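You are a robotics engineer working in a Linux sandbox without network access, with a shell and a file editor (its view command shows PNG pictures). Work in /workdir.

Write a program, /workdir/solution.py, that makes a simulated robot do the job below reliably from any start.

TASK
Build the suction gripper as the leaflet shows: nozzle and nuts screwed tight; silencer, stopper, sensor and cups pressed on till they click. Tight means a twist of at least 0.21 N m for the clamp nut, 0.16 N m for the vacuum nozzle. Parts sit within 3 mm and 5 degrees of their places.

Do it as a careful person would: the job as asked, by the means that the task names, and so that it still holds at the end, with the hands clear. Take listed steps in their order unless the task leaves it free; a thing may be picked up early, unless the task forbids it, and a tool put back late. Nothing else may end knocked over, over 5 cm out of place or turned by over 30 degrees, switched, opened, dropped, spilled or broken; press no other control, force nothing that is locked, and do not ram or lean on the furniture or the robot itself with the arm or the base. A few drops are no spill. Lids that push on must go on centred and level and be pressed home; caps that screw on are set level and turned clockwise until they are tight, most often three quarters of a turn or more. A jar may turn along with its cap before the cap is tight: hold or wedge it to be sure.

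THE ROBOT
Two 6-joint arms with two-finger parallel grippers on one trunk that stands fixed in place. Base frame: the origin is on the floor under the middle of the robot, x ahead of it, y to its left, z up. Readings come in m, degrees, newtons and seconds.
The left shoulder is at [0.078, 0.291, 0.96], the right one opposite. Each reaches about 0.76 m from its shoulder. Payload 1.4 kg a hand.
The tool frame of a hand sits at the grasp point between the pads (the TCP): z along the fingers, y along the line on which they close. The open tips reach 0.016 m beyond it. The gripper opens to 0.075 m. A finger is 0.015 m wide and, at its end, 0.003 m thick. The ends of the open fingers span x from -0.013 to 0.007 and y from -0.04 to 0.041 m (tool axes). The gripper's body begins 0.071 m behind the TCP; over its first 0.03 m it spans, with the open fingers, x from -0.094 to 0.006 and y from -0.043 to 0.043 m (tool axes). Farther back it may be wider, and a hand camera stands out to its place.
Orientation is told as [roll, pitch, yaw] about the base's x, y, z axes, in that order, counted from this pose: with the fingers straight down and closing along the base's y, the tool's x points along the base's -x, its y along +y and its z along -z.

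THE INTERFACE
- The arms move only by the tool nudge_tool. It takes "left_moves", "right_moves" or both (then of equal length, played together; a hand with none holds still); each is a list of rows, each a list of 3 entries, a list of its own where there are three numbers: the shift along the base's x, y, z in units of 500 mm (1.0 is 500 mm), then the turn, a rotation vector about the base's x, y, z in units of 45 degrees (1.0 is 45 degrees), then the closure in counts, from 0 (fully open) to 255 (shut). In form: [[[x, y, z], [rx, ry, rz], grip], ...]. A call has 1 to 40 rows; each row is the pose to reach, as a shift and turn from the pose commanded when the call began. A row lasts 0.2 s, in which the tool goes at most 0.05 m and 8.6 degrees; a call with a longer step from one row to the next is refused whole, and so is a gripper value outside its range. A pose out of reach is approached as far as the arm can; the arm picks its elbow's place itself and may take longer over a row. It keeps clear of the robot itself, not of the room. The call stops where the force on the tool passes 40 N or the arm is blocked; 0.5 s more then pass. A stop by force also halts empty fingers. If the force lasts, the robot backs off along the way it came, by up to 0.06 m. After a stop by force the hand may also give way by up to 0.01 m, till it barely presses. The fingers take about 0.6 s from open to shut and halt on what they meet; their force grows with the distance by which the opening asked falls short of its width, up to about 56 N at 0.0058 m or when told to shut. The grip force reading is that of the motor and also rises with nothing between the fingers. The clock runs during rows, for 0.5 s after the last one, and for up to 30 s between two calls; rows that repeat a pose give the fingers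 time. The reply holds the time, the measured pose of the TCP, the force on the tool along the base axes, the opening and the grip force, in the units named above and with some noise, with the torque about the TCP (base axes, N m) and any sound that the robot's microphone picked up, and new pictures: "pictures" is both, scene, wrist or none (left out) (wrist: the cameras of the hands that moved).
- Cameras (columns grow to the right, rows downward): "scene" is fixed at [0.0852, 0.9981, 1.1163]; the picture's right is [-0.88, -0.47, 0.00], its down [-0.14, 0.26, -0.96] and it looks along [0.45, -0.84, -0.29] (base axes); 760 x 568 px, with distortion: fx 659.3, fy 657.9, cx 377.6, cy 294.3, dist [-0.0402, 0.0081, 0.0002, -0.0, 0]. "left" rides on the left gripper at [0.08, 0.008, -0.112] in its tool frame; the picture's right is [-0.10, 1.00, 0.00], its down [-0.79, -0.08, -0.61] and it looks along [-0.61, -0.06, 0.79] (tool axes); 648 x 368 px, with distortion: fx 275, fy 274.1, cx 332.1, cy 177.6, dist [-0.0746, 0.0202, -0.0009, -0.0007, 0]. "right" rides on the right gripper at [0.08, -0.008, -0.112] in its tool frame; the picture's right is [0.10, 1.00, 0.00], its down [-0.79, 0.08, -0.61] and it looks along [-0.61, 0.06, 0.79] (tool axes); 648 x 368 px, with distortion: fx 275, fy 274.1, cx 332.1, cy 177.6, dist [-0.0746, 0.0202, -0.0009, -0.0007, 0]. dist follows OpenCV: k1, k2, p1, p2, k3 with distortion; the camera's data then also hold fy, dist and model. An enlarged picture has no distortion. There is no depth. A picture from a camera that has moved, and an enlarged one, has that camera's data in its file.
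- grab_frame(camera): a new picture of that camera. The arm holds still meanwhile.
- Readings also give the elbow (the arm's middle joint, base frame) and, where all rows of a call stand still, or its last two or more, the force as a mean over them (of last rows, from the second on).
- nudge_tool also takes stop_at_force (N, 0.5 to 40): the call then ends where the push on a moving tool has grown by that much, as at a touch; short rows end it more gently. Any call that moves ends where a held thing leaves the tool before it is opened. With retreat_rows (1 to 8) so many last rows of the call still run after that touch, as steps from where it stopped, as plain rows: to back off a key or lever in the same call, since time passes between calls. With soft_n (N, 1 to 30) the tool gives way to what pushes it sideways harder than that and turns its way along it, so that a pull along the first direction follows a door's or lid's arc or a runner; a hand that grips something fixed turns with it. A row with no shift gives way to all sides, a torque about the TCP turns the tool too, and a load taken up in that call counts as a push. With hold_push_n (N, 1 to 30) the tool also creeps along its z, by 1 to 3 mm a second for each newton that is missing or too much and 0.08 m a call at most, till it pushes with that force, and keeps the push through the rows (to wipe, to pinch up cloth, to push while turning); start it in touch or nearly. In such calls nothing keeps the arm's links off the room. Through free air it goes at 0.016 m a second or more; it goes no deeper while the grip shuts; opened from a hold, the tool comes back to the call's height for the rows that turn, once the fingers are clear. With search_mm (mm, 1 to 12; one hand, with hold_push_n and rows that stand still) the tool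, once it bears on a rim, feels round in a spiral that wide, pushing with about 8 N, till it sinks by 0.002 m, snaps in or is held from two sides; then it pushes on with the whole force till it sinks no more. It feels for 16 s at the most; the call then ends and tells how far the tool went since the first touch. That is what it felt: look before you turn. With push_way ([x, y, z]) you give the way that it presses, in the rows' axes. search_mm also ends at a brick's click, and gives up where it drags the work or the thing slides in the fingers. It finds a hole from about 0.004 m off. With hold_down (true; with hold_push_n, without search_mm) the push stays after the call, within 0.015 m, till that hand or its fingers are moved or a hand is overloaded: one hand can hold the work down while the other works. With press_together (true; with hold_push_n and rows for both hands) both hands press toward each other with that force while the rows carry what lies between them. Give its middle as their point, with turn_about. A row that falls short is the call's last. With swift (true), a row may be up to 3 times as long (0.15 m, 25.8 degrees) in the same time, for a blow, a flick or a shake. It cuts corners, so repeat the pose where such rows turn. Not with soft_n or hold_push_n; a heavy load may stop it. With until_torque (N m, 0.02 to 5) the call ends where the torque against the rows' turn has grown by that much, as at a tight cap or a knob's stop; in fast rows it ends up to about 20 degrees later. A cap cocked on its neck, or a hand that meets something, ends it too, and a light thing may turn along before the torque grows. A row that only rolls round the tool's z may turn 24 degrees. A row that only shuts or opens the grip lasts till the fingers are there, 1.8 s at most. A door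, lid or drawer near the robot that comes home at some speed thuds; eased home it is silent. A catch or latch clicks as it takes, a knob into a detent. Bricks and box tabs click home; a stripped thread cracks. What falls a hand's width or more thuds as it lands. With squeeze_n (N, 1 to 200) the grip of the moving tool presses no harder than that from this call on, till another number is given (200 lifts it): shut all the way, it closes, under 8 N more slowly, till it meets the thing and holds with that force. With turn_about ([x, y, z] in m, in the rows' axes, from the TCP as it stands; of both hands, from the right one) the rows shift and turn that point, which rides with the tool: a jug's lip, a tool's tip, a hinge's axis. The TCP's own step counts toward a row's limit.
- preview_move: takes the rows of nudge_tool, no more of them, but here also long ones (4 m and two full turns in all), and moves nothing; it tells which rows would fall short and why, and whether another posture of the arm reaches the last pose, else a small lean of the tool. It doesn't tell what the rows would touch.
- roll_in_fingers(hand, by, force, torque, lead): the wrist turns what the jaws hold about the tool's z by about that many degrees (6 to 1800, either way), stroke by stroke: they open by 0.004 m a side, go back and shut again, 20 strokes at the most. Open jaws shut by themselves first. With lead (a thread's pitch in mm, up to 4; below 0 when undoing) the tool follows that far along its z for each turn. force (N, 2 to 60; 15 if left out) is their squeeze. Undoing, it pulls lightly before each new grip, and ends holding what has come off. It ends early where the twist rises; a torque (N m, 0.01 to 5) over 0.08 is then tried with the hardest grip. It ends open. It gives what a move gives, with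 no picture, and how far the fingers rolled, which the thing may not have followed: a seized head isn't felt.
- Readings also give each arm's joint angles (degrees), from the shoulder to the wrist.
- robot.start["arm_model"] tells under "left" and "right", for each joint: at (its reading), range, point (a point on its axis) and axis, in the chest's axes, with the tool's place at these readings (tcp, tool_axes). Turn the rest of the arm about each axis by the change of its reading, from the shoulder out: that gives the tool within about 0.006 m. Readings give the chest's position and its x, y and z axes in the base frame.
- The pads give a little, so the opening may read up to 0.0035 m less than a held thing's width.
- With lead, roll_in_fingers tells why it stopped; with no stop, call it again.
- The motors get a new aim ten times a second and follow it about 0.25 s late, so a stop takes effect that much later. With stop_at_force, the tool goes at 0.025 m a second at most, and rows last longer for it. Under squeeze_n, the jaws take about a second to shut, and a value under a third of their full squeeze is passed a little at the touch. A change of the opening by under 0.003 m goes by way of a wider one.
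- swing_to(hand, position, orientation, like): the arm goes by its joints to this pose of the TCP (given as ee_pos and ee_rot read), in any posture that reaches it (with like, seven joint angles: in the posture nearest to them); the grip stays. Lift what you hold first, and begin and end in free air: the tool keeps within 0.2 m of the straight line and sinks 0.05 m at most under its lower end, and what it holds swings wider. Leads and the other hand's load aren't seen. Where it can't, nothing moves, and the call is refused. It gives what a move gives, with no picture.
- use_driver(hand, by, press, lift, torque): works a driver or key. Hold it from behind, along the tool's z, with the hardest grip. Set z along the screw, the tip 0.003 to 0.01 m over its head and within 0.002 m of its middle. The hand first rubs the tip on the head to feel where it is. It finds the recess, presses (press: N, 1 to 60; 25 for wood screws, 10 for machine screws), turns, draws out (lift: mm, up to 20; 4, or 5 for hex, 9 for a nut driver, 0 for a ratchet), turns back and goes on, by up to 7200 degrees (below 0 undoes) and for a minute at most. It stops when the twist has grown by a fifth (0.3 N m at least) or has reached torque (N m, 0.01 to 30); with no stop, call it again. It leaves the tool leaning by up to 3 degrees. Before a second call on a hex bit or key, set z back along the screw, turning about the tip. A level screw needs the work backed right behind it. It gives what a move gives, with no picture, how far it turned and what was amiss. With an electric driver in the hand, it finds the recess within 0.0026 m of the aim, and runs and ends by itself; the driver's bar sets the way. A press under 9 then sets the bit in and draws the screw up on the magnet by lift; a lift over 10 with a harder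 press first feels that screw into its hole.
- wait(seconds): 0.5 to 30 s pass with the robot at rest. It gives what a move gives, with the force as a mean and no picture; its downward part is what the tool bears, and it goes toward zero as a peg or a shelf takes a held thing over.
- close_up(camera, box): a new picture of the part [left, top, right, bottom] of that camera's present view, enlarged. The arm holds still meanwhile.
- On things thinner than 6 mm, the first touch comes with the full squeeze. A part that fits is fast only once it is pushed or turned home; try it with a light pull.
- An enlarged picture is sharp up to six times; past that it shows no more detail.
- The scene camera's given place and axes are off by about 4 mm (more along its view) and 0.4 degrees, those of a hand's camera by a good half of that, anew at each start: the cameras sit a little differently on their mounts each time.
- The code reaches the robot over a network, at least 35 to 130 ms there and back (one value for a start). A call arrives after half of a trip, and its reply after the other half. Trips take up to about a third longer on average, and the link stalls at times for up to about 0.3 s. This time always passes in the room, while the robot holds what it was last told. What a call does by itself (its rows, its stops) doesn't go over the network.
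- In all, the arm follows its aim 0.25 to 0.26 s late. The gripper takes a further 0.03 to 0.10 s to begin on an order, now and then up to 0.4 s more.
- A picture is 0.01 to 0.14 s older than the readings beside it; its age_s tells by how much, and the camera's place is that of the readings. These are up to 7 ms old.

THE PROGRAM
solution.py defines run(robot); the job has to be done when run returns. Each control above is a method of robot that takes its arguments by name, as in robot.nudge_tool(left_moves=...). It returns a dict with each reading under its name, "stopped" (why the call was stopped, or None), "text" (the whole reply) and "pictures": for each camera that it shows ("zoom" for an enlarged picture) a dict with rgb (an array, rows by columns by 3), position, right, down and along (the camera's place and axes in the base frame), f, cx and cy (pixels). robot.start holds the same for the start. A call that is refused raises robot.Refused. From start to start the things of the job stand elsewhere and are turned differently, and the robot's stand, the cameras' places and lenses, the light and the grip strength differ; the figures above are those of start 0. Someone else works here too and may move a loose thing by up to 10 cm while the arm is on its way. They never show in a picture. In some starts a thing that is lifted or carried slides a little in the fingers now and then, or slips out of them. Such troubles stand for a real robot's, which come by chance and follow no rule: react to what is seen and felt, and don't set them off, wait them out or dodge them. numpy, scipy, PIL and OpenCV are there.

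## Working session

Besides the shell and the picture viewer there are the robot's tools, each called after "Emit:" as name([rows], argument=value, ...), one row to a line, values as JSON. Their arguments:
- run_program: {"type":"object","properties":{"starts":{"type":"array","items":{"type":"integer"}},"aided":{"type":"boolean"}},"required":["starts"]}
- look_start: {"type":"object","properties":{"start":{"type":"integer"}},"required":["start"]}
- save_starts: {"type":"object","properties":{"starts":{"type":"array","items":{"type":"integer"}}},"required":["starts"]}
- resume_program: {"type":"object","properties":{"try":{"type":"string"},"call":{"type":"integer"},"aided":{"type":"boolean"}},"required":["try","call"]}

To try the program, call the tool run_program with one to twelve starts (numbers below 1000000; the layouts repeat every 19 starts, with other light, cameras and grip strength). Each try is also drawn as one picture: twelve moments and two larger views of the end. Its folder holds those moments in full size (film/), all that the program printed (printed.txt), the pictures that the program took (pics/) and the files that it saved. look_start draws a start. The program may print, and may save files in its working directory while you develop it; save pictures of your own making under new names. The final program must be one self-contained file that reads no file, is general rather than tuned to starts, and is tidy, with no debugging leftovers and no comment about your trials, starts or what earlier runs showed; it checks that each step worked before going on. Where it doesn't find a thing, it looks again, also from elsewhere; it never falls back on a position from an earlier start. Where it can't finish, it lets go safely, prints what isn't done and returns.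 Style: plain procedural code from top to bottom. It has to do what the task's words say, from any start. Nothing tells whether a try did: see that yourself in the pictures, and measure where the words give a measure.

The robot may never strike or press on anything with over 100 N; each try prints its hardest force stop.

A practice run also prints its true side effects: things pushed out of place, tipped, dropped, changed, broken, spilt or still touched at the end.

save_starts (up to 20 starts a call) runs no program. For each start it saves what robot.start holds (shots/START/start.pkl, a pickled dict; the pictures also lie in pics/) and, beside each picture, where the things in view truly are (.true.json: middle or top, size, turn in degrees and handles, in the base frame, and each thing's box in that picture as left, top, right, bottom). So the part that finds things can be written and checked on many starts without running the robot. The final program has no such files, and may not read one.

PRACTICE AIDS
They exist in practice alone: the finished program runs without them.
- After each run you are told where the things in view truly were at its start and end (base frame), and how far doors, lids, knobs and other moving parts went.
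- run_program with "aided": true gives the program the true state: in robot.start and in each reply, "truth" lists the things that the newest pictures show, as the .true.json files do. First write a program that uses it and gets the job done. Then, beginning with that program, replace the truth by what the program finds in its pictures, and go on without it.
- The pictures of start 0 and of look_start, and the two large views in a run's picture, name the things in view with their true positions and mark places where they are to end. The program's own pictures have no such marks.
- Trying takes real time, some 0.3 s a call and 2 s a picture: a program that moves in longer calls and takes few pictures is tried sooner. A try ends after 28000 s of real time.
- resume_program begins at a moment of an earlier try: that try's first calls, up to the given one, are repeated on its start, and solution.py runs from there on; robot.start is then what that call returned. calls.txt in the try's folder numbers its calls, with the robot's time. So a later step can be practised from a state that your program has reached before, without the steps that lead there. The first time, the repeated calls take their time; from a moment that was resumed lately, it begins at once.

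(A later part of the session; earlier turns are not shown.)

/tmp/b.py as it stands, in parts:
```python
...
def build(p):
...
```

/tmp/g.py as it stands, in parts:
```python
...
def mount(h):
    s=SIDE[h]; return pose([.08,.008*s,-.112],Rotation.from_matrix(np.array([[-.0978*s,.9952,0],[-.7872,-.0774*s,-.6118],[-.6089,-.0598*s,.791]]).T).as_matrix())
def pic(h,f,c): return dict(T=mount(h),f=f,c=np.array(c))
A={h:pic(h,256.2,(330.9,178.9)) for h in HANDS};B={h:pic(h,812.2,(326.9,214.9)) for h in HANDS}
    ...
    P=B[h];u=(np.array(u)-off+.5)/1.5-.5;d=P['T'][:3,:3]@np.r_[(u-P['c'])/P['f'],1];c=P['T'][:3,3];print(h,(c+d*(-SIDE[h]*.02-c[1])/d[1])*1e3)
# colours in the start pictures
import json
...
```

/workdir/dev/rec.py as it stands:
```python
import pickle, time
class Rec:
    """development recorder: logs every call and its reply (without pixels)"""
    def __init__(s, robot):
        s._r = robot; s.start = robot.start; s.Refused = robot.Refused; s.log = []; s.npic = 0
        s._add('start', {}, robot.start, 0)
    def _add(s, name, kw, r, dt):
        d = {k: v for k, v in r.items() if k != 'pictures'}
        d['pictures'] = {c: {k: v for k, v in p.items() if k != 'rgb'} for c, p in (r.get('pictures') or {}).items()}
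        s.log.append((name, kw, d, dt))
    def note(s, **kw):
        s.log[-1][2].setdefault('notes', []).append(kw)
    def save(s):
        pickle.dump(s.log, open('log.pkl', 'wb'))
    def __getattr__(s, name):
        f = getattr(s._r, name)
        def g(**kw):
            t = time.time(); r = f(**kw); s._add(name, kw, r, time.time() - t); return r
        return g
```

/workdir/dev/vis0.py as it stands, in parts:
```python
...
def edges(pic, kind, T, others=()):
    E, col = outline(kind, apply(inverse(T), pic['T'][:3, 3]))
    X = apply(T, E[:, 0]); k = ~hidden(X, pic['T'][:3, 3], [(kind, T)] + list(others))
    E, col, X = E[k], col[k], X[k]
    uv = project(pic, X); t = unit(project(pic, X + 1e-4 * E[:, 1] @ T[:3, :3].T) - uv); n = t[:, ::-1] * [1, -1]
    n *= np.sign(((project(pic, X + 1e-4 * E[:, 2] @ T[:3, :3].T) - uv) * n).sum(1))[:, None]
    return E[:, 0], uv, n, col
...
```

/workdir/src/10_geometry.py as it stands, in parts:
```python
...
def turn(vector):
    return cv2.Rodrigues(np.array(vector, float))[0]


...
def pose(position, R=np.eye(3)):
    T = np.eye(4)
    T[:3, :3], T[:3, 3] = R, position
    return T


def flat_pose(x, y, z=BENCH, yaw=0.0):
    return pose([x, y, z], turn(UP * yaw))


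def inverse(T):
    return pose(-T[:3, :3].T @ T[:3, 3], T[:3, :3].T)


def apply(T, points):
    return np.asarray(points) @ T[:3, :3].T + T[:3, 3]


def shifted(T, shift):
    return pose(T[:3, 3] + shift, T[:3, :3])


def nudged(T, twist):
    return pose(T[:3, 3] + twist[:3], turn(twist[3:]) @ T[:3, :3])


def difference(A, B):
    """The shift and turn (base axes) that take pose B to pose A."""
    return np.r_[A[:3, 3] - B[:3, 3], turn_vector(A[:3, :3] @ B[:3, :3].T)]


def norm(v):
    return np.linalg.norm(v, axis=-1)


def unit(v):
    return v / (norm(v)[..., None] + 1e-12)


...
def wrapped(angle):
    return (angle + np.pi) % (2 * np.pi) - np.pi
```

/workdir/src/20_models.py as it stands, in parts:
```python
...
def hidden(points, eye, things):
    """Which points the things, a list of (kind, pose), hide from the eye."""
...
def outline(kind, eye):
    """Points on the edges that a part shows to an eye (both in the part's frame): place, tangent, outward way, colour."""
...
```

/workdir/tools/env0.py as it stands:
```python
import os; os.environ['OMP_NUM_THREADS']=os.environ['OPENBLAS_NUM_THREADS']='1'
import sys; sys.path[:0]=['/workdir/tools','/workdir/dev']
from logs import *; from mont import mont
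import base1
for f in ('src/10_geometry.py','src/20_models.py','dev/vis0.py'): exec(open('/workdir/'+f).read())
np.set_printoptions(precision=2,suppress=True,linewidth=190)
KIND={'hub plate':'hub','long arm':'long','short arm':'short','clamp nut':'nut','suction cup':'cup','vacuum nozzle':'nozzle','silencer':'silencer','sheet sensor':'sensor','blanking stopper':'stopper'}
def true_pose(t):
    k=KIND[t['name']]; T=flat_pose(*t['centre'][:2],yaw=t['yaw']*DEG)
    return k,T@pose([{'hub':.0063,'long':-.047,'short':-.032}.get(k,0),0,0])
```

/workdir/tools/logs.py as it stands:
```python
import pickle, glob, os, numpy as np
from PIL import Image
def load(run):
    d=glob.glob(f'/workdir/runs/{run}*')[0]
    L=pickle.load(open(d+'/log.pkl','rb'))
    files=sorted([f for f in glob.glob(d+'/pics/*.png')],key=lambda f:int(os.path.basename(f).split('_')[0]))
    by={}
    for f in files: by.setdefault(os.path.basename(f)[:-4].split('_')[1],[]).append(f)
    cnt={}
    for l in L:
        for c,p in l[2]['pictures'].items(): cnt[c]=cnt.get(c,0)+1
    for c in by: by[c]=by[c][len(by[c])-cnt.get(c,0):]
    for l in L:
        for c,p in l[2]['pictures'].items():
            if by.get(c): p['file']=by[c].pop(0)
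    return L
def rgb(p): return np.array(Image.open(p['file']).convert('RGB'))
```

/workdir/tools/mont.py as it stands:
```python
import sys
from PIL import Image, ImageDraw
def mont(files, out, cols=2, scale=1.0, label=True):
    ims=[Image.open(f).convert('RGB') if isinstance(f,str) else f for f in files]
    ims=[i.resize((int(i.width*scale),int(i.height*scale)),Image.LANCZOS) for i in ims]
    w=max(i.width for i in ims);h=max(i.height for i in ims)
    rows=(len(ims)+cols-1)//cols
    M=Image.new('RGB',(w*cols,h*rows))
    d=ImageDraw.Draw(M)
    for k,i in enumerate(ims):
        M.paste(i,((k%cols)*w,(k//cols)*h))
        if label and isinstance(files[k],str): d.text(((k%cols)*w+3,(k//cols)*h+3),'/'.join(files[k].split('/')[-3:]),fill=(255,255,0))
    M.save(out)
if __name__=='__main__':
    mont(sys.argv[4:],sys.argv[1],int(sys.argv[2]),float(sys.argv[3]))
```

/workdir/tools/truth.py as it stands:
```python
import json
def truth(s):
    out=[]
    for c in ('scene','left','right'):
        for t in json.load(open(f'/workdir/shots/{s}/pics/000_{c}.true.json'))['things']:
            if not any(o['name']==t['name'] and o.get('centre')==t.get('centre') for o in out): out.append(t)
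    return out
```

```bash
cd /workdir && python3 - <<'EOF'
s=open('/tmp/g.py').read()
s=s[:s.index('# colours')].replace("pose([.08,.008*s,-.112],","pose({1:[.0779,.0074,-.1068],-1:[.0823,-.0067,-.1149]}[s],")
s+='''
for u in [(402,262),(402,330),(401,400),(400,462)]:
    P=A['left'];u=(np.array(u)+.5)/1.5-.5;d=P['T'][:3,:3]@np.r_[(u-P['c'])/P['f'],1];c=P['T'][:3,3];print((c+d*(-.0375-c[1])/d[1])*1e3)
for h,pts in (('left',[(507,420),(660,404),(510,460),(310,470),(298,540),(740,520),(745,557)]),):
  for u in pts:
    P=A[h];u=(np.array(u)+.5)/1.5-.5;d=P['T'][:3,:3]@np.r_[(u-P['c'])/P['f'],1];c=P['T'][:3,3];print('body',(c+d*(.006-c[0])/d[0])*1e3)
V=pickle.load(open('/tmp/V.pkl','rb'));PS=[];from plot import *
S1=[];S2=[]
for k in V:
    a=[]
    for pic,T,q in V[k]:
        if pic['scene']:continue
        lg=np.log(cv2.GaussianBlur(pic['img'],(0,0),1)+8);F=np.dstack([lg[...,0]-lg[...,1],lg[...,1]-lg[...,2],lg.max(2)]);w=np.median(F.reshape(-1,3),0)
        m=np.zeros(F.shape[:2],'u1');cv2.fillConvexPoly(m,cv2.convexHull(edges(pic,k,T)[1].astype('i4')),1);m=cv2.erode(m,np.ones((9,9)))
        a.append(F[m>0][::40]); 
        if k=='nut': S2.append(F[cv2.dilate(m,np.ones((25,25)))==0][::500])
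    a=np.concatenate(a);S1.append(a);print(k,np.percentile(a,[5,50,95],0).T.ravel())
a=np.concatenate(S2);print('wood',np.percentile(a,[5,50,95,99],0).T.ravel())
'''
exec(s)
EOF
```

```text
tipin [ 7.23 -0.27 14.61] 0.5244864506896662
tipout [ 7.26  2.59 14.29] 0.559689614682479
knee [  7.82   7.24 -12.95] 2.278100212443846
sh [  7.68  23.4  -49.59] 2.1604436668763665
corner [  2.53  27.36 -62.24] 9.337519153104205
left [ -3.18 -20.    15.37]
left [-18.65 -20.    -2.06]
left [-24.97 -20.   -14.36]
right [-2.84 20.   14.91]
right [-16.03  20.    -1.13]
right [-25.74  20.   -18.  ]
[ -6.63 -37.5   11.79]
[-22.7  -37.5   -8.66]
[-36.92 -37.5  -28.55]
[-48.27 -37.5  -44.63]
body [  6.     2.46 -63.9 ]
body [  6.    33.44 -62.21]
body [  6.     2.84 -71.99]
body [  6.   -35.68 -72.08]
body [  6.   -33.17 -83.64]
body [  6.    38.92 -83.11]
body [  6.    37.31 -87.91]
long [-0.49 -0.39  0.16 -0.46 -0.43  0.5   3.87  4.62  5.01]
short [-0.76 -0.69  0.19  0.4   0.47  0.9   3.81  4.29  4.81]
nut [-0.05 -0.02  0.12 -0.02  0.02  0.18  2.98  3.53  4.27]
cup [0.67 0.76 0.81 0.55 0.8  1.   4.86 5.2  5.47]
nozzle [-0.    0.01  0.12  0.03  0.06  0.18  4.49  4.83  5.38]
silencer [0.25 0.29 0.36 0.67 0.77 1.03 4.29 4.59 4.86]
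sensor [0.1  0.17 0.24 0.17 0.97 1.95 4.23 4.86 5.32]
stopper [0.77 1.03 1.18 0.11 0.2  0.41 4.53 4.95 5.2 ]
wood [-0.02  0.16  0.17  0.18  0.04  0.3   0.32  0.35  4.08  4.8   4.98  5.01]
```

```bash
cd /workdir
cat > src/30_arms.py <<'EOF'


# ---------------------------------------------------------------- the arms' geometry
# Joints, in radians: base, shoulder, elbow, wrist pitch, wrist tilt, roll.

DOWN = np.diag([-1.0, 1.0, -1.0])
BASE = {hand: np.array([0.06, 0.3 * SIDE[hand], 0.0]) for hand in HANDS}
JOINT_POINTS = np.array([[0, 0, 0.96], [0.02, 0, 0.96], [0.02, 0, 1.224], [0.265, 0, 1.284], [0.265, 0, 1.21], [0.265, 0, 1.175]])
JOINT_AXES = np.array([[0, 0, 1.0], [0, 1, 0], [0, 1, 0], [0, 1, 0], [1, 0, 0], [0, 0, 1]])
JOINT_ZERO = np.array([0, 0, 90, 90, 0, 0]) * DEG
TCP_AT_ZERO = np.array([0.221, 0, 1.0437])
LOWEST = np.array([-100, -40, 24, -80, -70, -113]) * DEG
HIGHEST = np.array([100, 112, 165, 80, 70, 113]) * DEG
STIFFNESS = np.array([80, 80, 80, 10, 10, 10.0])

# Calibration: joint offsets, flex of three joints under gravity, the camera's seat, and its depth scale.
CALIBRATION_SPREAD = np.r_[np.array([1, 2, 2, 3, 3, 4, 0.12, 0.15, 0.7]) * DEG, [4 * MM] * 3, [0.4 * DEG] * 3, 0.006]

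robot = None
arms = {}
parts = []
bench = {}


def new_arm():
    return dict(command=None, joints=None, opening=0.075, grip=0, load=None, adrift=True, parked=False,
                calibration=np.zeros(len(CALIBRATION_SPREAD)), tint=np.zeros(3),
                lag=np.array([[0.38, 1.1, 0.55, 0.55, 0.6, 0.58], [0.38, 1.4, 0.85, 0.55, 0.6, 0.58]]) * DEG)


def chain(hand, q):
    """The tool's pose and each joint's point and axis."""
    R, t, points, axes = np.eye(3), BASE[hand], [], []
    for point, axis, angle in zip(JOINT_POINTS, JOINT_AXES, q - JOINT_ZERO):
        points.append(R @ point + t)
        axes.append(R @ axis)
        step = turn(axis * angle)
        t, R = t + R @ (point - step @ point), R @ step
    return pose(R @ TCP_AT_ZERO + t, R @ DOWN), np.array(points), np.array(axes)


def bend(q, calibration):
    """How far the links truly stand from what the motors read."""
    upper = q[..., 1]
    fore = upper + q[..., 2] - 13.8 * DEG
    pitch = upper + q[..., 2] + q[..., 3] - np.pi
    wrist = 0.1 - 1.5 * np.sin(pitch)
    elbow = wrist + 5.1 * np.sin(fore)
    shoulder = elbow + 8.4 * np.sin(upper)
    none = 0 * upper
    return calibration[:6] + np.stack([none, shoulder - 9, elbow - 5, wrist - 0.4, none, none], -1) * np.r_[0, calibration[6:9] + np.array([0.08, 0.05, 0.5]) * DEG, 0, 0]


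def tool_pose(hand, q=None):
    q = arms[hand]["joints"] if q is None else q
    return chain(hand, q + bend(q, arms[hand]["calibration"]))[0]


def jacobian(hand, q, point):
    _, points, axes = chain(hand, q + bend(q, arms[hand]["calibration"]))
    return np.vstack([np.cross(axes, point - points).T, axes.T])


def camera_seat(hand, calibration):
    s = SIDE[hand]
    axes = np.array([[-0.0978 * s, 0.9952, 0], [-0.7872, -0.0774 * s, -0.6118], [-0.6089, -0.0598 * s, 0.791]]).T
    return nudged(pose([0.08, 0.008 * s, -0.112], Rotation.from_matrix(axes).as_matrix()), calibration[9:15])


def solve(hand, T):
    """Motor angles for one or many true tool poses, and how far they stay within the joints' range."""
    wrist = T[..., :3, 3] - 0.044 * T[..., :3, 0] - 0.1663 * T[..., :3, 2] - BASE[hand]
    base = np.arctan2(wrist[..., 1], wrist[..., 0])
    R = T[..., :3, :3] @ DOWN
    c, s = np.cos(base)[..., None], np.sin(base)[..., None]
    ahead, aside = c * R[..., 0, :] + s * R[..., 1, :], c * R[..., 1, :] - s * R[..., 0, :]
    pitch = np.arctan2(ahead[..., 2], R[..., 2, 2])
    out = norm(wrist[..., :2]) + 0.074 * np.sin(pitch) - 0.02
    rise = wrist[..., 2] + 0.074 * np.cos(pitch) - 0.96
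    upper, fore = 0.264, np.hypot(0.245, 0.06)
    fold = np.arccos(np.clip((out ** 2 + rise ** 2 - upper ** 2 - fore ** 2) / (2 * upper * fore), -1, 1))
    shoulder = np.arctan2(out, rise) - np.arctan2(fore * np.sin(fold), upper + fore * np.cos(fold))
    elbow = fold + np.arctan2(0.06, 0.245)
    true = np.stack([base, shoulder, elbow, pitch - shoulder - elbow + np.pi, -np.arcsin(np.clip(aside[..., 2], -1, 1)),
                     np.arctan2(aside[..., 0], aside[..., 1])], -1)
    q = true
    for _ in range(3):
        q = true - bend(q, arms[hand]["calibration"])
    return q, np.minimum(q - LOWEST, HIGHEST - q).min(-1)


def hand_axes(yaw, lean):
    """Fingers down and closing level, heading along yaw, with the tips swung forward by lean."""
    return turn(UP * yaw) @ turn([0, -lean, 0]) @ DOWN


def finger_point(x, thick, z, side, opening):
    return np.array([x * MM, side * (opening / 2 + thick * MM), z * MM])
EOF
cat > src/40_motion.py <<'EOF'


# ---------------------------------------------------------------- moving the soft arms

class Trouble(Exception):
    """A step has failed and has to be begun again."""


def take_readings(reply):
    for hand in HANDS:
        a, s = reply[hand + "_joint angles"], SIDE[hand]
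        q = np.array([-s * a[0], a[1], a[3], a[4], s * (a[5] - 90), s * a[6]]) * DEG
        T, points, axes = chain(hand, q)
        read = pose(reply[hand + "_ee_pos"], Rotation.from_euler("xyz", reply[hand + "_ee_rot"], degrees=True).as_matrix() @ DOWN)
        rows = np.vstack([10 * np.cross(axes, T[:3, 3] - points).T, axes.T, np.eye(6)])
        miss = np.r_[difference(read, T) * [10, 10, 10, 1, 1, 1], np.zeros(6)]
        arms[hand].update(joints=q + np.linalg.lstsq(rows, miss, rcond=None)[0], opening=reply[hand + "_grip_width"])
    return reply


def play(hand, commands, **options):
    """Sends motor aims, one a row, and returns the text of the replies."""
    arm, text = arms[hand], ""
    arm["parked"] = False
    aims = [arm["command"]]
    for q in commands:
        step = difference(chain(hand, q)[0], chain(hand, aims[-1])[0])
        aims += list(np.linspace(aims[-1], q, int(max(norm(step[:3]) / 0.046, norm(step[3:]) / (8 * DEG))) + 2)[1:])
    for first in range(1, len(aims), 20):
        batch = aims[first:first + 20]
        start = chain(hand, arm["command"])[0]
        steps = [difference(chain(hand, q)[0], start) for q in batch]
        rows = [[(d[:3] / 0.5).tolist(), (d[3:] / (45 * DEG)).tolist(), arm["grip"]] for d in steps]
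        reply = take_readings(robot.nudge_tool(**{hand + "_moves": rows}, **options))
        arm["command"] = batch[-1]
        robot.note(h=hand, cmd=batch[-1], q=arm["joints"], T=tool_pose(hand))  #dbg
        text += reply["text"]
        if reply["stopped"]:
            arm.update(command=arm["joints"], adrift=True)
            raise Trouble("the %s arm was stopped: %s" % (hand, reply["stopped"]))
    return text


def anchor(hand, q):
    """An absolute move in free air, after which the commanded pose is known again."""
    T, s, d = chain(hand, q)[0], SIDE[hand], q / DEG
    take_readings(robot.swing_to(hand=hand, position=T[:3, 3].tolist(),
                                 orientation=Rotation.from_matrix(T[:3, :3] @ DOWN).as_euler("xyz", degrees=True).tolist(),
                                 like=np.array([-s * d[0], d[1], 0, d[2], d[3], 90 + s * d[4], s * d[5]]).tolist()))
    arms[hand].update(command=q, adrift=False)


def friction_scale(q):
    """The shoulder's friction grows with the weight that it bears."""
    weight = 8.4 * np.sin(q[1]) + 5.1 * np.sin(q[1] + q[2] - 13.8 * DEG) + 1.5 * np.sin(q[1] + q[2] + q[3])
    return np.array([1, (2 + abs(weight)) / 11, 1, 1, 1, 1])


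def lead(hand, q, way):
    """How far the aim has to run ahead of joints that slide that way (-1 to 1); with 0 it leaves them at rest."""
    forward, back = arms[hand]["lag"] * friction_scale(q)
    return (forward - back) / 2 + way * (forward + back) / 2


def follow(hand, path, speed=1.0, free=True):
    """Runs along motor angles, easing in and out. In free air it learns the joints' friction from where they end."""
    arm = arms[hand]
    path = np.vstack([arm["joints"], path])
    poses = [chain(hand, q)[0] for q in path]
    steps = np.array([difference(b, a) for a, b in zip(poses, poses[1:])])
    length = np.r_[0, np.cumsum(np.maximum(norm(steps[:, :3]) / 0.036, norm(steps[:, 3:]) / (7 * DEG)) + 1e-6)]
    count = int(length[-1] / speed) + 4
    pace = np.minimum(1, np.minimum(np.arange(1, count + 1) / 2.5, np.arange(count, 0, -1) / 4.5))
    marks = np.r_[0, np.cumsum(pace)] / pace.sum() * length[-1]
    aims = np.stack([np.interp(marks, length, column) for column in path.T], 1)
    ways = np.tanh(np.diff(aims, axis=0) / pace[:, None] / (0.08 * DEG))
    commands = [q + lead(hand, q, way) for q, way in zip(aims[1:], ways)]
    play(hand, commands + [commands[-1], aims[-1] + lead(hand, aims[-1], 0)])
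    short = aims[-1] - arm["joints"]
    if np.abs(short).max() > 3 * DEG:
        arm["adrift"] = True
        print("   adrift", hand, short / DEG, aims[-1] / DEG)  #dbg
    elif free:
        for j in np.flatnonzero(np.abs(ways[-3:].mean(0)) > 0.99):
            row = int(ways[-1, j] < 0)
            arm["lag"][row, j] = np.clip(arm["lag"][row, j] + 0.2 * short[j] * ways[-1, j], 0.1 * DEG, (2.2 if j in (1, 2) else 1) * DEG)


def glide(hand, goal, speed=0.4, free=True):
    """Moves the tool along a straight line."""
    start = tool_pose(hand)
    step = difference(goal, start)
    q, room = solve(hand, np.array([nudged(start, step * s) for s in np.linspace(0, 1, 13)[1:]]))
    if room.min() < -5 * DEG:
        raise Trouble("out of the %s arm's reach" % hand)
    follow(hand, q, speed, free)


def inch(hand, change):
    """A small move of the joints: a ramp for those that go far enough to slide evenly, a pulse for the others."""
    q = arms[hand]["joints"]
    way, size = np.sign(change), np.abs(change)
    rest = lead(hand, q, 0)
    slide = lead(hand, q, way)
    pulse = np.where(size > 0.035 * DEG, rest + 1.55 * (slide - rest) + change / 0.35, rest)
    ramp_rows = [q + change / 2 + slide, q + change + slide, q + change + slide]
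    pulse_rows = [q + rest, q + pulse, q + rest]
    return play(hand, [np.where(size > 0.4 * DEG, a, b) for a, b in zip(ramp_rows, pulse_rows)] + [q + change + rest])


def correction(hand, goal, point, tolerance):
    """The least change of the joints that brings a point of the tool to where the goal has it, and the miss in tolerances."""
    T = tool_pose(hand)
    miss = np.r_[apply(goal, point) - apply(T, point), difference(goal, T)[3:]] / tolerance
    J = jacobian(hand, arms[hand]["joints"], apply(T, point)) / tolerance[:, None]
    ease = np.array([0.5, 0.8, 0.8, 1.2, 1.2, 1.2]) * DEG * max(1, norm(miss) / 2)
    return np.linalg.solve(J.T @ J + np.diag(ease ** -2), J.T @ miss), max(norm(miss[:2]), np.abs(miss[2:]).max())


def settle(hand, goal, point=(0, 0, 0), across=0.4 * MM, height=0.8 * MM, tilt=0.7 * DEG):
    tolerance = np.array([across, across, height, tilt, tilt, tilt])
    for attempt in range(14):
        change, miss = correction(hand, goal, np.array(point), tolerance)
        if miss < 1 + attempt / 10:
            break
        inch(hand, change * (1 + attempt / 12))
    robot.note(settle=(attempt, miss, across))  #dbg


def set_grip(hand, opening, squeeze=200):
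    arms[hand]["grip"] = int(np.clip(round(255 * (1 - opening / 0.075)), 0, 255))
    play(hand, [arms[hand]["command"]] * 2, squeeze_n=squeeze)


def press(hand, goal, point, forces):
    """Holds the tool toward the goal while a point of it pushes down with these forces, one a row."""
    q = solve(hand, goal)[0]
    give = jacobian(hand, q, apply(goal, point))[2] / -STIFFNESS
    return play(hand, [q + lead(hand, q, 0) + give * force for force in forces])


def relax(hand):
    q = arms[hand]["joints"]
    return play(hand, np.linspace(arms[hand]["command"], q + lead(hand, q, 0), 4)[1:])
EOF
cat > src/50_vision.py <<'EOF'


# ---------------------------------------------------------------- pictures

# Hue and its half range (degrees), and the least saturation, in the plane of log(red / green) and log(green / blue).
HUES = {"red": (8, 21, 0.5), "orange": (44, 15, 0.68), "brass": (70, 11, 0.55), "yellow": (85, 9, 0.62),
        "green": (140, 35, 0.22), "blue": (-135, 40, 0.18)}
ROUGHNESS = {"nut": 0.3 * MM, "nozzle": 0.25 * MM, "long": 0.18 * MM, "short": 0.18 * MM}
FINGER_SHADOW = [(7.3, 0, 15), (7.3, 2.7, 15), (7.7, 7.3, -13), (7.7, 23.5, -50), (7, 30, -62), (-45, 30, -66), (-62, 0, -64),
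                 (-37, 0, -28), (-18, 0, -1), (-3, 0, 15.5)]


def ramp(x, low, high):
    return np.clip((x - low) / (high - low), 0, 1)


def tones(rgb):
    light = np.log(cv2.GaussianBlur(rgb.astype(np.float32), (0, 0), 0.9) + 8)
    return np.dstack([light[..., 0] - light[..., 1], light[..., 1] - light[..., 2], light.max(2)])


def likeness(tone, colour):
    """How well tones (white-balanced, with the bench's brightness as zero) fit a colour, from 0 to 1."""
    a, b, value = tone[..., 0], tone[..., 1], tone[..., 2]
    strength = np.hypot(a, b)
    if colour in HUES:
        hue, spread, least = HUES[colour]
        return ramp(np.abs(wrapped(np.arctan2(b, a) - hue * DEG)) / DEG, spread + 4, spread - 4) * ramp(strength, 0.8 * least, 1.2 * least)
    if colour == "wood":
        return ramp(np.hypot((a - 0.18) / 0.075, (b - 0.29) / 0.15), 1.2, 0.8) * ramp(value, -1.3, -0.9)
    if colour == "black":
        return ramp(strength, 0.36, 0.2) * ramp(value, -0.3, -0.6)
    if colour == "any":
        return np.ones_like(a)
    return ramp(strength, 0.31, 0.17) * ramp(value, -1.0, -0.5)


def balance_white(hand):
    """The gripper's body, always in view, is neutral grey."""
    tone = tones(robot.start["pictures"][hand]["rgb"])
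    tint = np.median(tone[325:345, 250:450], axis=(0, 1))
    wood = likeness((tone - tint) * [1, 1, 0], "wood") > 0.9
    arms[hand]["tint"] = np.array([tint[0], tint[1], np.median(tone[wood, 2]) if wood.any() else 5], np.float32)


def project(picture, points):
    x = apply(inverse(picture["pose"]), points)
    return x[..., :2] / np.maximum(x[..., 2:], 0.005) * picture["f"] + picture["centre"]


def in_frame(picture, uv, border=3):
    return ((uv > border) & (uv < np.array(picture["image"].shape[1::-1]) - 1 - border)).all(-1)


def sample(image, uv):
    return cv2.remap(image, uv.astype(np.float32), None, cv2.INTER_LINEAR, borderMode=cv2.BORDER_REPLICATE)


def hand_mask(picture):
    """Where the hand's own fingers (1) and body (2) stand in its picture."""
    mask = np.zeros(picture["image"].shape[:2], np.uint8)
    opening = picture["opening"]
    areas = [(1, [finger_point(*p, side, opening) for p in FINGER_SHADOW]) for side in (-1, 1)]
    wide = max(0.046, opening / 2 + 0.031)
    areas.append((2, [[0.006, -wide, -0.062], [0.006, wide, -0.062], [0.006, wide, -0.13], [0.006, -wide, -0.13]]))
    for label, corners in areas:
        uv = project(picture, apply(picture["tool"], corners)).astype(np.int32)
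        cv2.fillPoly(mask, [uv], label)
        cv2.polylines(mask, [uv], True, label, int(4 + picture["f"] / 60))
    return mask


def develop(hand, shot, q, opening):
    tool = tool_pose(hand, q)
    calibration = arms[hand]["calibration"]
    picture = dict(hand=hand, joints=q, tool=tool, opening=opening, pose=tool @ camera_seat(hand, calibration),
                   f=shot["f"] * (1 + calibration[15]), centre=np.array([shot["cx"], shot["cy"]]),
                   image=16 * np.sqrt(cv2.GaussianBlur(shot["rgb"].astype(np.float32), (0, 0), 0.7) + 4),
                   tone=tones(shot["rgb"]) - arms[hand]["tint"])
    picture["mask"] = hand_mask(picture)
    picture["rgb"] = shot["rgb"]; picture["call"] = len(robot.log) - 1  #dbg
    return picture


def snap(hand, target=None, size=None):
    """A picture from a hand's camera: all of its view, or as much as shows that size round the target."""
    lens, arm = robot.start["pictures"][hand], arms[hand]
    whole = np.array(lens["rgb"].shape[1::-1], float)
    middle, half = whole / 2, whole / 2
    if target is not None:
        x = apply(inverse(tool_pose(hand) @ camera_seat(hand, arm["calibration"])), target)
        x[2] = max(x[2], 0.02)
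        slope = x[:2] / x[2]
        half = whole / 2 * np.clip(size * lens["f"] * norm(x) / x[2] ** 2 / whole[1], 1 / 6, 1)
        stretch = np.polyval([lens["dist"][1], lens["dist"][0], 1], min(slope @ slope, 2))
        middle = np.clip(slope * stretch * lens["f"] + [lens["cx"], lens["cy"]], half, whole - half)
    reply = robot.close_up(camera=hand, box=np.rint(np.r_[middle - half, middle + half]).astype(int).tolist())
    return develop(hand, reply["pictures"]["zoom"], arm["joints"], arm["opening"])


# ---------------------------------------------------------------- fitting shapes to pictures

def fingertip_outline(opening):
    rows = []
    for side in (-1, 1):
        for a, b, out, count in (((7.3, 2.9, 12.5), (7.8, 7.0, -11.5), (0, side, 0), 24), ((7.3, 0.3, 15.1), (7.3, 1.9, 15.3), (1, 0, 1), 12)):
            a, b = finger_point(*a, side, opening), finger_point(*b, side, opening)
            rows += [[a + (b - a) * s, unit(b - a), out] for s in np.linspace(0, 1, count)]
    return np.array(rows), np.array(["black"] * len(rows))


def visible_edges(picture, kind, T, others=()):
    """A part's edge points that the picture should show: place on the part, pixel, outward normal and colour."""
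    eye = picture["pose"][:3, 3]
    rows, colours = fingertip_outline(picture["opening"]) if kind == "fingers" else outline(kind, apply(inverse(T), eye))
    points = apply(T, rows[:, 0])
    uv = project(picture, points)
    keep = in_frame(picture, uv)
    if kind != "fingers":
        label = picture["mask"][uv[keep, 1].astype(int), uv[keep, 0].astype(int)]
        between = np.abs(apply(inverse(picture["tool"]), points[keep])[:, 1]) < picture["opening"] / 2 - 0.5 * MM
        keep[keep] = (label == 0) | ((label == 1) & between & (picture["opening"] > 0.012))
        keep[keep] = ~hidden(points[keep], eye, [(kind, T), *others])
    along, out = (project(picture, points + 1e-4 * rows[:, k] @ T[:3, :3].T) - uv for k in (1, 2))
    normals = unit(along)[:, ::-1] * [1, -1]
    normals *= np.where((out * normals).sum(1) < 0, -1, 1)[:, None]
    return rows[keep, 0], uv[keep], normals[keep], colours[keep]


def nearest_edges(picture, uv, normals, colours, reach):
    """For each edge point the offset along its normal to the likeliest edge in the picture, and how much to trust it."""
    step = max(0.5, reach / 16)
    offsets = np.arange(-reach - 4 * step - 2, reach + 2.01 * step, step)
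    line = uv[:, None] + normals[:, None] * offsets[:, None]
    aside = (normals[:, ::-1] * [1.5, -1.5])[:, None]
    values = sum(sample(picture["image"], line + k * aside) for k in (-1, 0, 1)) / 3
    slope = np.pad(norm(values[:, 2:] - values[:, :-2]) / (2 * step), ((0, 0), (1, 1)), mode="edge")
    tone = sample(picture["tone"], line - 2.5 * normals[:, None])
    fits = np.zeros(slope.shape)
    for colour in set(colours):
        fits[colours == colour] = likeness(tone[colours == colour], colour)
    peak = (slope >= np.roll(slope, 1, 1)) & (slope > np.roll(slope, -1, 1)) & (np.abs(offsets) <= reach)
    score = peak * slope / (slope + 8) * (0.35 + fits) * np.exp(-(offsets / reach) ** 2)
    i, j = np.arange(len(uv)), np.clip(score.argmax(1), 1, len(offsets) - 2)
    a, b, c = slope[i, j - 1], slope[i, j], slope[i, j + 1]
    offset = offsets[j] + step / 2 * np.clip((c - a) / (2 * b - a - c + 1e-6), -1, 1)
    return offset, peak[i, j] * ramp(b, 2, 6) * (0.4 + 0.6 * fits[i, j])


def pixel_size(picture, T):
    return max(apply(inverse(picture["pose"]), T[:3, 3])[2], 0.02) / picture["f"]


def refine(picture, kind, T, prior, spread, axes=np.eye(3), others=(), reaches=(9, 6, 4, 3, 2.5)):
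    """Draws a pose onto the picture's edges, within the spread (along the axes) of the prior. Also gives the share of edges met."""
    basis = np.kron(np.eye(2), axes)
    stiffness = basis @ np.diag(np.asarray(spread) ** -2.0) @ basis.T
    rough = max(0.55, ROUGHNESS.get(kind, 0.1 * MM) / pixel_size(picture, T))
    for reach in reaches:
        points, uv, normals, colours = visible_edges(picture, kind, T, others)
        if len(uv) < 25:
            return T, 0.0
        offset, trust = nearest_edges(picture, uv, normals, colours, reach + rough)
        goal = uv + normals * offset[:, None]
        scale = max(rough, reach / 4)
        for _ in range(3):
            world = apply(T, points)
            miss = ((goal - project(picture, world)) * normals).sum(1)
            x = apply(inverse(picture["pose"]), world)
            pull = np.c_[normals, -(normals * x[:, :2]).sum(1) / x[:, 2]] * picture["f"] / x[:, 2:] @ picture["pose"][:3, :3].T
            J = np.c_[pull, np.cross(world - T[:3, 3], pull)]
            weight = trust / (1 + (miss / (2 * scale)) ** 2) ** 2 / (2 * scale) ** 2
            weight *= np.where(np.abs(points[:, 2]) < 0.1 * MM, 0.3, 1)
            T = nudged(T, np.linalg.solve(J.T * weight @ J + stiffness, J.T @ (weight * miss) + stiffness @ difference(prior, T)))
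    return T, (trust * ramp(np.abs(miss), 2.5 * rough, 1.5 * rough)).sum() / (len(uv) + 5)


def middle_of(kind):
    return np.array([POST.get(kind, 0) * MM / 2, 0, SHAPES[kind][0]["profile"][-1, 1] * 0.6])


def search(picture, kind, guesses, span, others=()):
    """Slides each guess across the picture by up to the span (m), at its own height; the best matches come first."""
    shrink = int(np.clip(round((2.0 if kind == "hub" else 0.9) * MM / pixel_size(picture, guesses[0])), 1, 6))
    image, tone = (cv2.resize(picture[key], None, fx=1 / shrink, fy=1 / shrink, interpolation=cv2.INTER_AREA) for key in ("image", "tone"))
    gx, gy = cv2.Sobel(image, -1, 1, 0) / 8, cv2.Sobel(image, -1, 0, 1) / 8
    xx, xy, yy = (gx * gx).sum(2), (gx * gy).sum(2), (gy * gy).sum(2)
    m = int(min(span / pixel_size(picture, guesses[0]) / shrink, 70)) + 1
    maps, fits, found = {}, {}, []
    for T in guesses:
        _, uv, normals, colours = visible_edges(picture, kind, T, others)
        every = len(uv) // 250 + 1
        cells = np.rint((uv + 0.5) / shrink - 0.5).astype(int)
        headings = np.rint(np.arctan2(normals[:, 1], normals[:, 0]) * 10 / np.pi).astype(int) % 20
        total = np.zeros((2 * m + 1, 2 * m + 1), np.float32)
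        for (x, y), heading, colour in zip(cells[::every], headings[::every], colours[::every]):
            if (heading, colour) not in maps:
                c, s = np.cos(heading * np.pi / 10), np.sin(heading * np.pi / 10)
                if colour not in fits:
                    fits[colour] = likeness(tone, colour).astype(np.float32)
                within = cv2.warpAffine(fits[colour], np.array([[1, 0, 1.5 * c], [0, 1, 1.5 * s]]), tone.shape[1::-1])
                edge = ((c * c * xx + 2 * c * s * xy + s * s * yy) / (xx + yy + 10)) ** 2
                maps[heading, colour] = np.pad((edge * (0.3 + 0.7 * within)).astype(np.float32), (m, m + 2))
            total += maps[heading, colour][y:y + 2 * m + 1, x:x + 2 * m + 1]
        y, x = np.unravel_index(total.argmax(), total.shape)
        middle = T[:3, 3] if kind == "fingers" else apply(T, middle_of(kind))
        moved = on_level(picture, project(picture, middle) + np.array([x - m, y - m]) * shrink, middle[2])
        found.append((total.max() / (len(cells[::every]) + 15), shifted(T, moved - middle)))
    return [T for _, T in sorted(found, key=lambda item: -item[0])]


def on_level(picture, uv, height):
    """Where the ray through a pixel meets a level plane."""
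    ray = picture["pose"][:3, :3] @ np.r_[(uv - picture["centre"]) / picture["f"], 1]
    eye = picture["pose"][:3, 3]
    return eye + ray * (height - eye[2]) / min(ray[2], -0.02)


def locate(picture, kind, guesses, span, height=2 * MM, tilt=1 * DEG, others=(), tries=2):
    """The pose, near one of the guesses, of a part that rests at about their height and tilt, and how well it fits."""
    spread = [0.02, 0.02, height, tilt, tilt, 10 * DEG]
    fitted = [refine(picture, kind, T, T, spread, others=others) for T in search(picture, kind, guesses, span, others)[:tries]]
    show(picture, kind, *max(fitted, key=lambda item: item[1]), others)  #dbg
    return max(fitted, key=lambda item: item[1])
EOF
cat > dev/hooks.py <<'EOF'
np.set_printoptions(precision=2, suppress=True, linewidth=200)
def show(picture, kind, T, quality, others=()):
    robot.log[picture['call']][2].setdefault('fits', []).append(dict(kind=kind, T=T, quality=quality, others=list(others),
        **{k: picture[k] for k in ('hand', 'joints', 'tool', 'opening', 'pose', 'f', 'centre')}, tint=arms[picture['hand']]['tint']))
def mm(d): return np.array(d) / ([MM] * 3 + [DEG] * 3)[:len(d)]
EOF
cat > tools/build.py <<'EOF'
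import sys, glob
src=''.join(open(f).read() for f in sorted(glob.glob('/workdir/src/*.py')))
if sys.argv[1]=='final':
    out=''.join(l for l in src.splitlines(True) if not l.rstrip().endswith('#dbg'))
else:
    out=src+'\n'+open('/workdir/dev/rec.py').read()+open('/workdir/dev/hooks.py').read()+''.join(open(f).read() for f in sys.argv[1:])
open('/workdir/solution.py','w').write(out); compile(out,'solution.py','exec')
EOF
cat > tools/env.py <<'EOF'
import os; os.environ['OMP_NUM_THREADS']=os.environ['OPENBLAS_NUM_THREADS']='1'
import sys,types,time; sys.path[:0]=['/workdir/tools','/workdir/dev']
from logs import load as load_log, rgb as read_rgb, pickle, glob, Image
from mont import mont
from truth import truth
for f in sorted(glob.glob('/workdir/src/*.py'))+['/workdir/dev/hooks.py']: exec(compile(open(f).read(),f,'exec'))
KIND={'hub plate':'hub','long arm':'long','short arm':'short','clamp nut':'nut','suction cup':'cup','vacuum nozzle':'nozzle','silencer':'silencer','sheet sensor':'sensor','blanking stopper':'stopper'}
def true_pose(t):
    k=KIND[t['name']]; T=flat_pose(*t['centre'][:2],yaw=t['yaw']*DEG)
    return k,T@pose([{'hub':.0065,'long':-.047,'short':-.032}.get(k,0),0,0])
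def setup(L):
    global robot
    st=dict(L[0][2]); st['pictures']={c:dict(p,rgb=read_rgb(p)) for c,p in st['pictures'].items()}
    robot=types.SimpleNamespace(start=st,log=[[0,0,{}]],note=lambda **k:0)
    for h in HANDS: arms[h]=new_arm(); balance_white(h)
def pic_at(L,i):
    for j in range(i,-1,-1):
        if 'left_ee_pos' in L[j][2]: take_readings(L[j][2]); break
    h=L[i][1]['camera'];p=L[i][2]['pictures']['zoom']
    return develop(h,dict(p,rgb=read_rgb(p)),arms[h]['joints'],arms[h]['opening'])
def pic_of_fit(l,f):
    im=read_rgb(l[2]['pictures']['zoom']); p={k:f[k] for k in ('hand','joints','tool','opening','pose','f','centre')}
    p.update(rgb=im,image=16*np.sqrt(cv2.GaussianBlur(im.astype('f4'),(0,0),.7)+4),tone=tones(im)-f['tint'],call=0); p['mask']=hand_mask(p); return p
def overlay(pic,things,k=1,text='',others=(),mask=False):
    im=cv2.resize((255*(pic['rgb']/255.)**.75).astype('u1'),None,fx=k,fy=k,interpolation=cv2.INTER_AREA if k<1 else cv2.INTER_CUBIC)
    for kind,T in things:
        for u in (visible_edges(pic,kind,T,others)[1]+.5)*k-.5: cv2.circle(im,tuple(np.rint(u).astype(int)),0 if kind=='hub' or k<.9 else 1,(0,255,255),-1)
    if mask: cv2.drawContours(im,[(c*k).astype('i4') for c in cv2.findContours(pic['mask'],0,2)[0]],-1,(255,0,255))
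    cv2.putText(im,text,(3,12),0,.45,(255,255,255),3);cv2.putText(im,text,(3,12),0,.45,(0,0,160))
    return Image.fromarray(im)
EOF
cat > /tmp/j.py <<'EOF'
exec(open('/workdir/tools/env.py').read())
R=[]
for s in range(20):
    d=pickle.load(open(f'shots/{s}/start.pkl','rb'));robot=types.SimpleNamespace(start=d,log=[[0,0,{}]],note=lambda **k:0)
    for h in HANDS: arms[h]=new_arm(); balance_white(h)
    take_readings(d)
    for h in HANDS:
        p=d['pictures'][h];K=np.array([[p['f'],0,p['cx']],[0,p['fy'],p['cy']],[0,0,1]]);K2=np.array([[700,0,324],[0,700,230],[0,0,1.]])
        pic=develop(h,dict(rgb=cv2.undistort(p['rgb'],K,p['dist'],None,K2),f=700,cx=324,cy=230),arms[h]['joints'],.075)
        g=[shifted(pic['tool'],pic['pose'][:3,2]*z) for z in np.arange(-9,10,3)*MM]
        T,q=locate(pic,'fingers',g,.01,.01,.1*DEG); e=difference(inverse(pic['pose'])@T,inverse(pic['pose'])@pic['tool']);R.append(np.r_[mm(e),q])
R=np.array(R);print(np.median(R,0),R.mean(0),R.std(0),R.min(0),R.max(0),R[::2].mean(0))
L=load_log('006_start2');setup(L);ims=[]
for i,l in enumerate(L):
    if l[2].get('notes',[{}])[0].get('what')=='fingers':
        pic=pic_at(L,i)
        if pic['f']<500:
            if pic['opening']>.07 or pic['opening']<.01: ims.append(overlay(pic,[],.7,mask=True))
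            continue
        if pic['opening']<.03: continue
        g=[shifted(pic['tool'],pic['pose'][:3,2]*z) for z in np.arange(-9,10,3)*MM]
        T,q=locate(pic,'fingers',g,.01,.01,.1*DEG); e=difference(inverse(pic['tool'])@T,np.eye(4));print(pic['hand'],pic['opening'],mm(e),q)
        if pic['opening']>.07: ims.append(overlay(pic,[('fingers',T)],.7));arms[pic['hand']]['calibration'][9:12]=-e[:3]
mont(ims,'/tmp/m.png',3)
EOF
python3 /tmp/j.py
```

```text
[-0.3   0.73 -0.72  0.02 -0.03  0.02  0.82] [-0.51  0.73 -0.95  0.02 -0.03  0.04  0.8 ] [1.19 1.57 2.84 0.01 0.18 0.24 0.08] [-3.38 -2.47 -8.25  0.01 -0.5  -0.63  0.5 ] [1.8  3.88 4.26 0.04 0.5  0.63 0.92] [-0.3   0.58 -0.95  0.02  0.02 -0.03  0.81]
left 0.075 [ 1.76  0.43 -4.47 -0.    0.05  0.01] 0.8434951967625539
left 0.057 [ 0.17  0.03 -0.28  0.    0.04  0.  ] 0.8416947950116029
left 0.04 [ 0.5   0.08 -0.84  0.01  0.03  0.  ] 0.8447071991798152
right 0.075 [-2.54 -1.18  3.69  0.    0.04 -0.21] 0.8490999807658953
right 0.057 [ 0.18 -0.01 -0.28 -0.    0.03 -0.18] 0.8440038290565658
right 0.04 [ 0.5  -0.07 -0.85 -0.    0.02 -0.21] 0.8426816436677229
```

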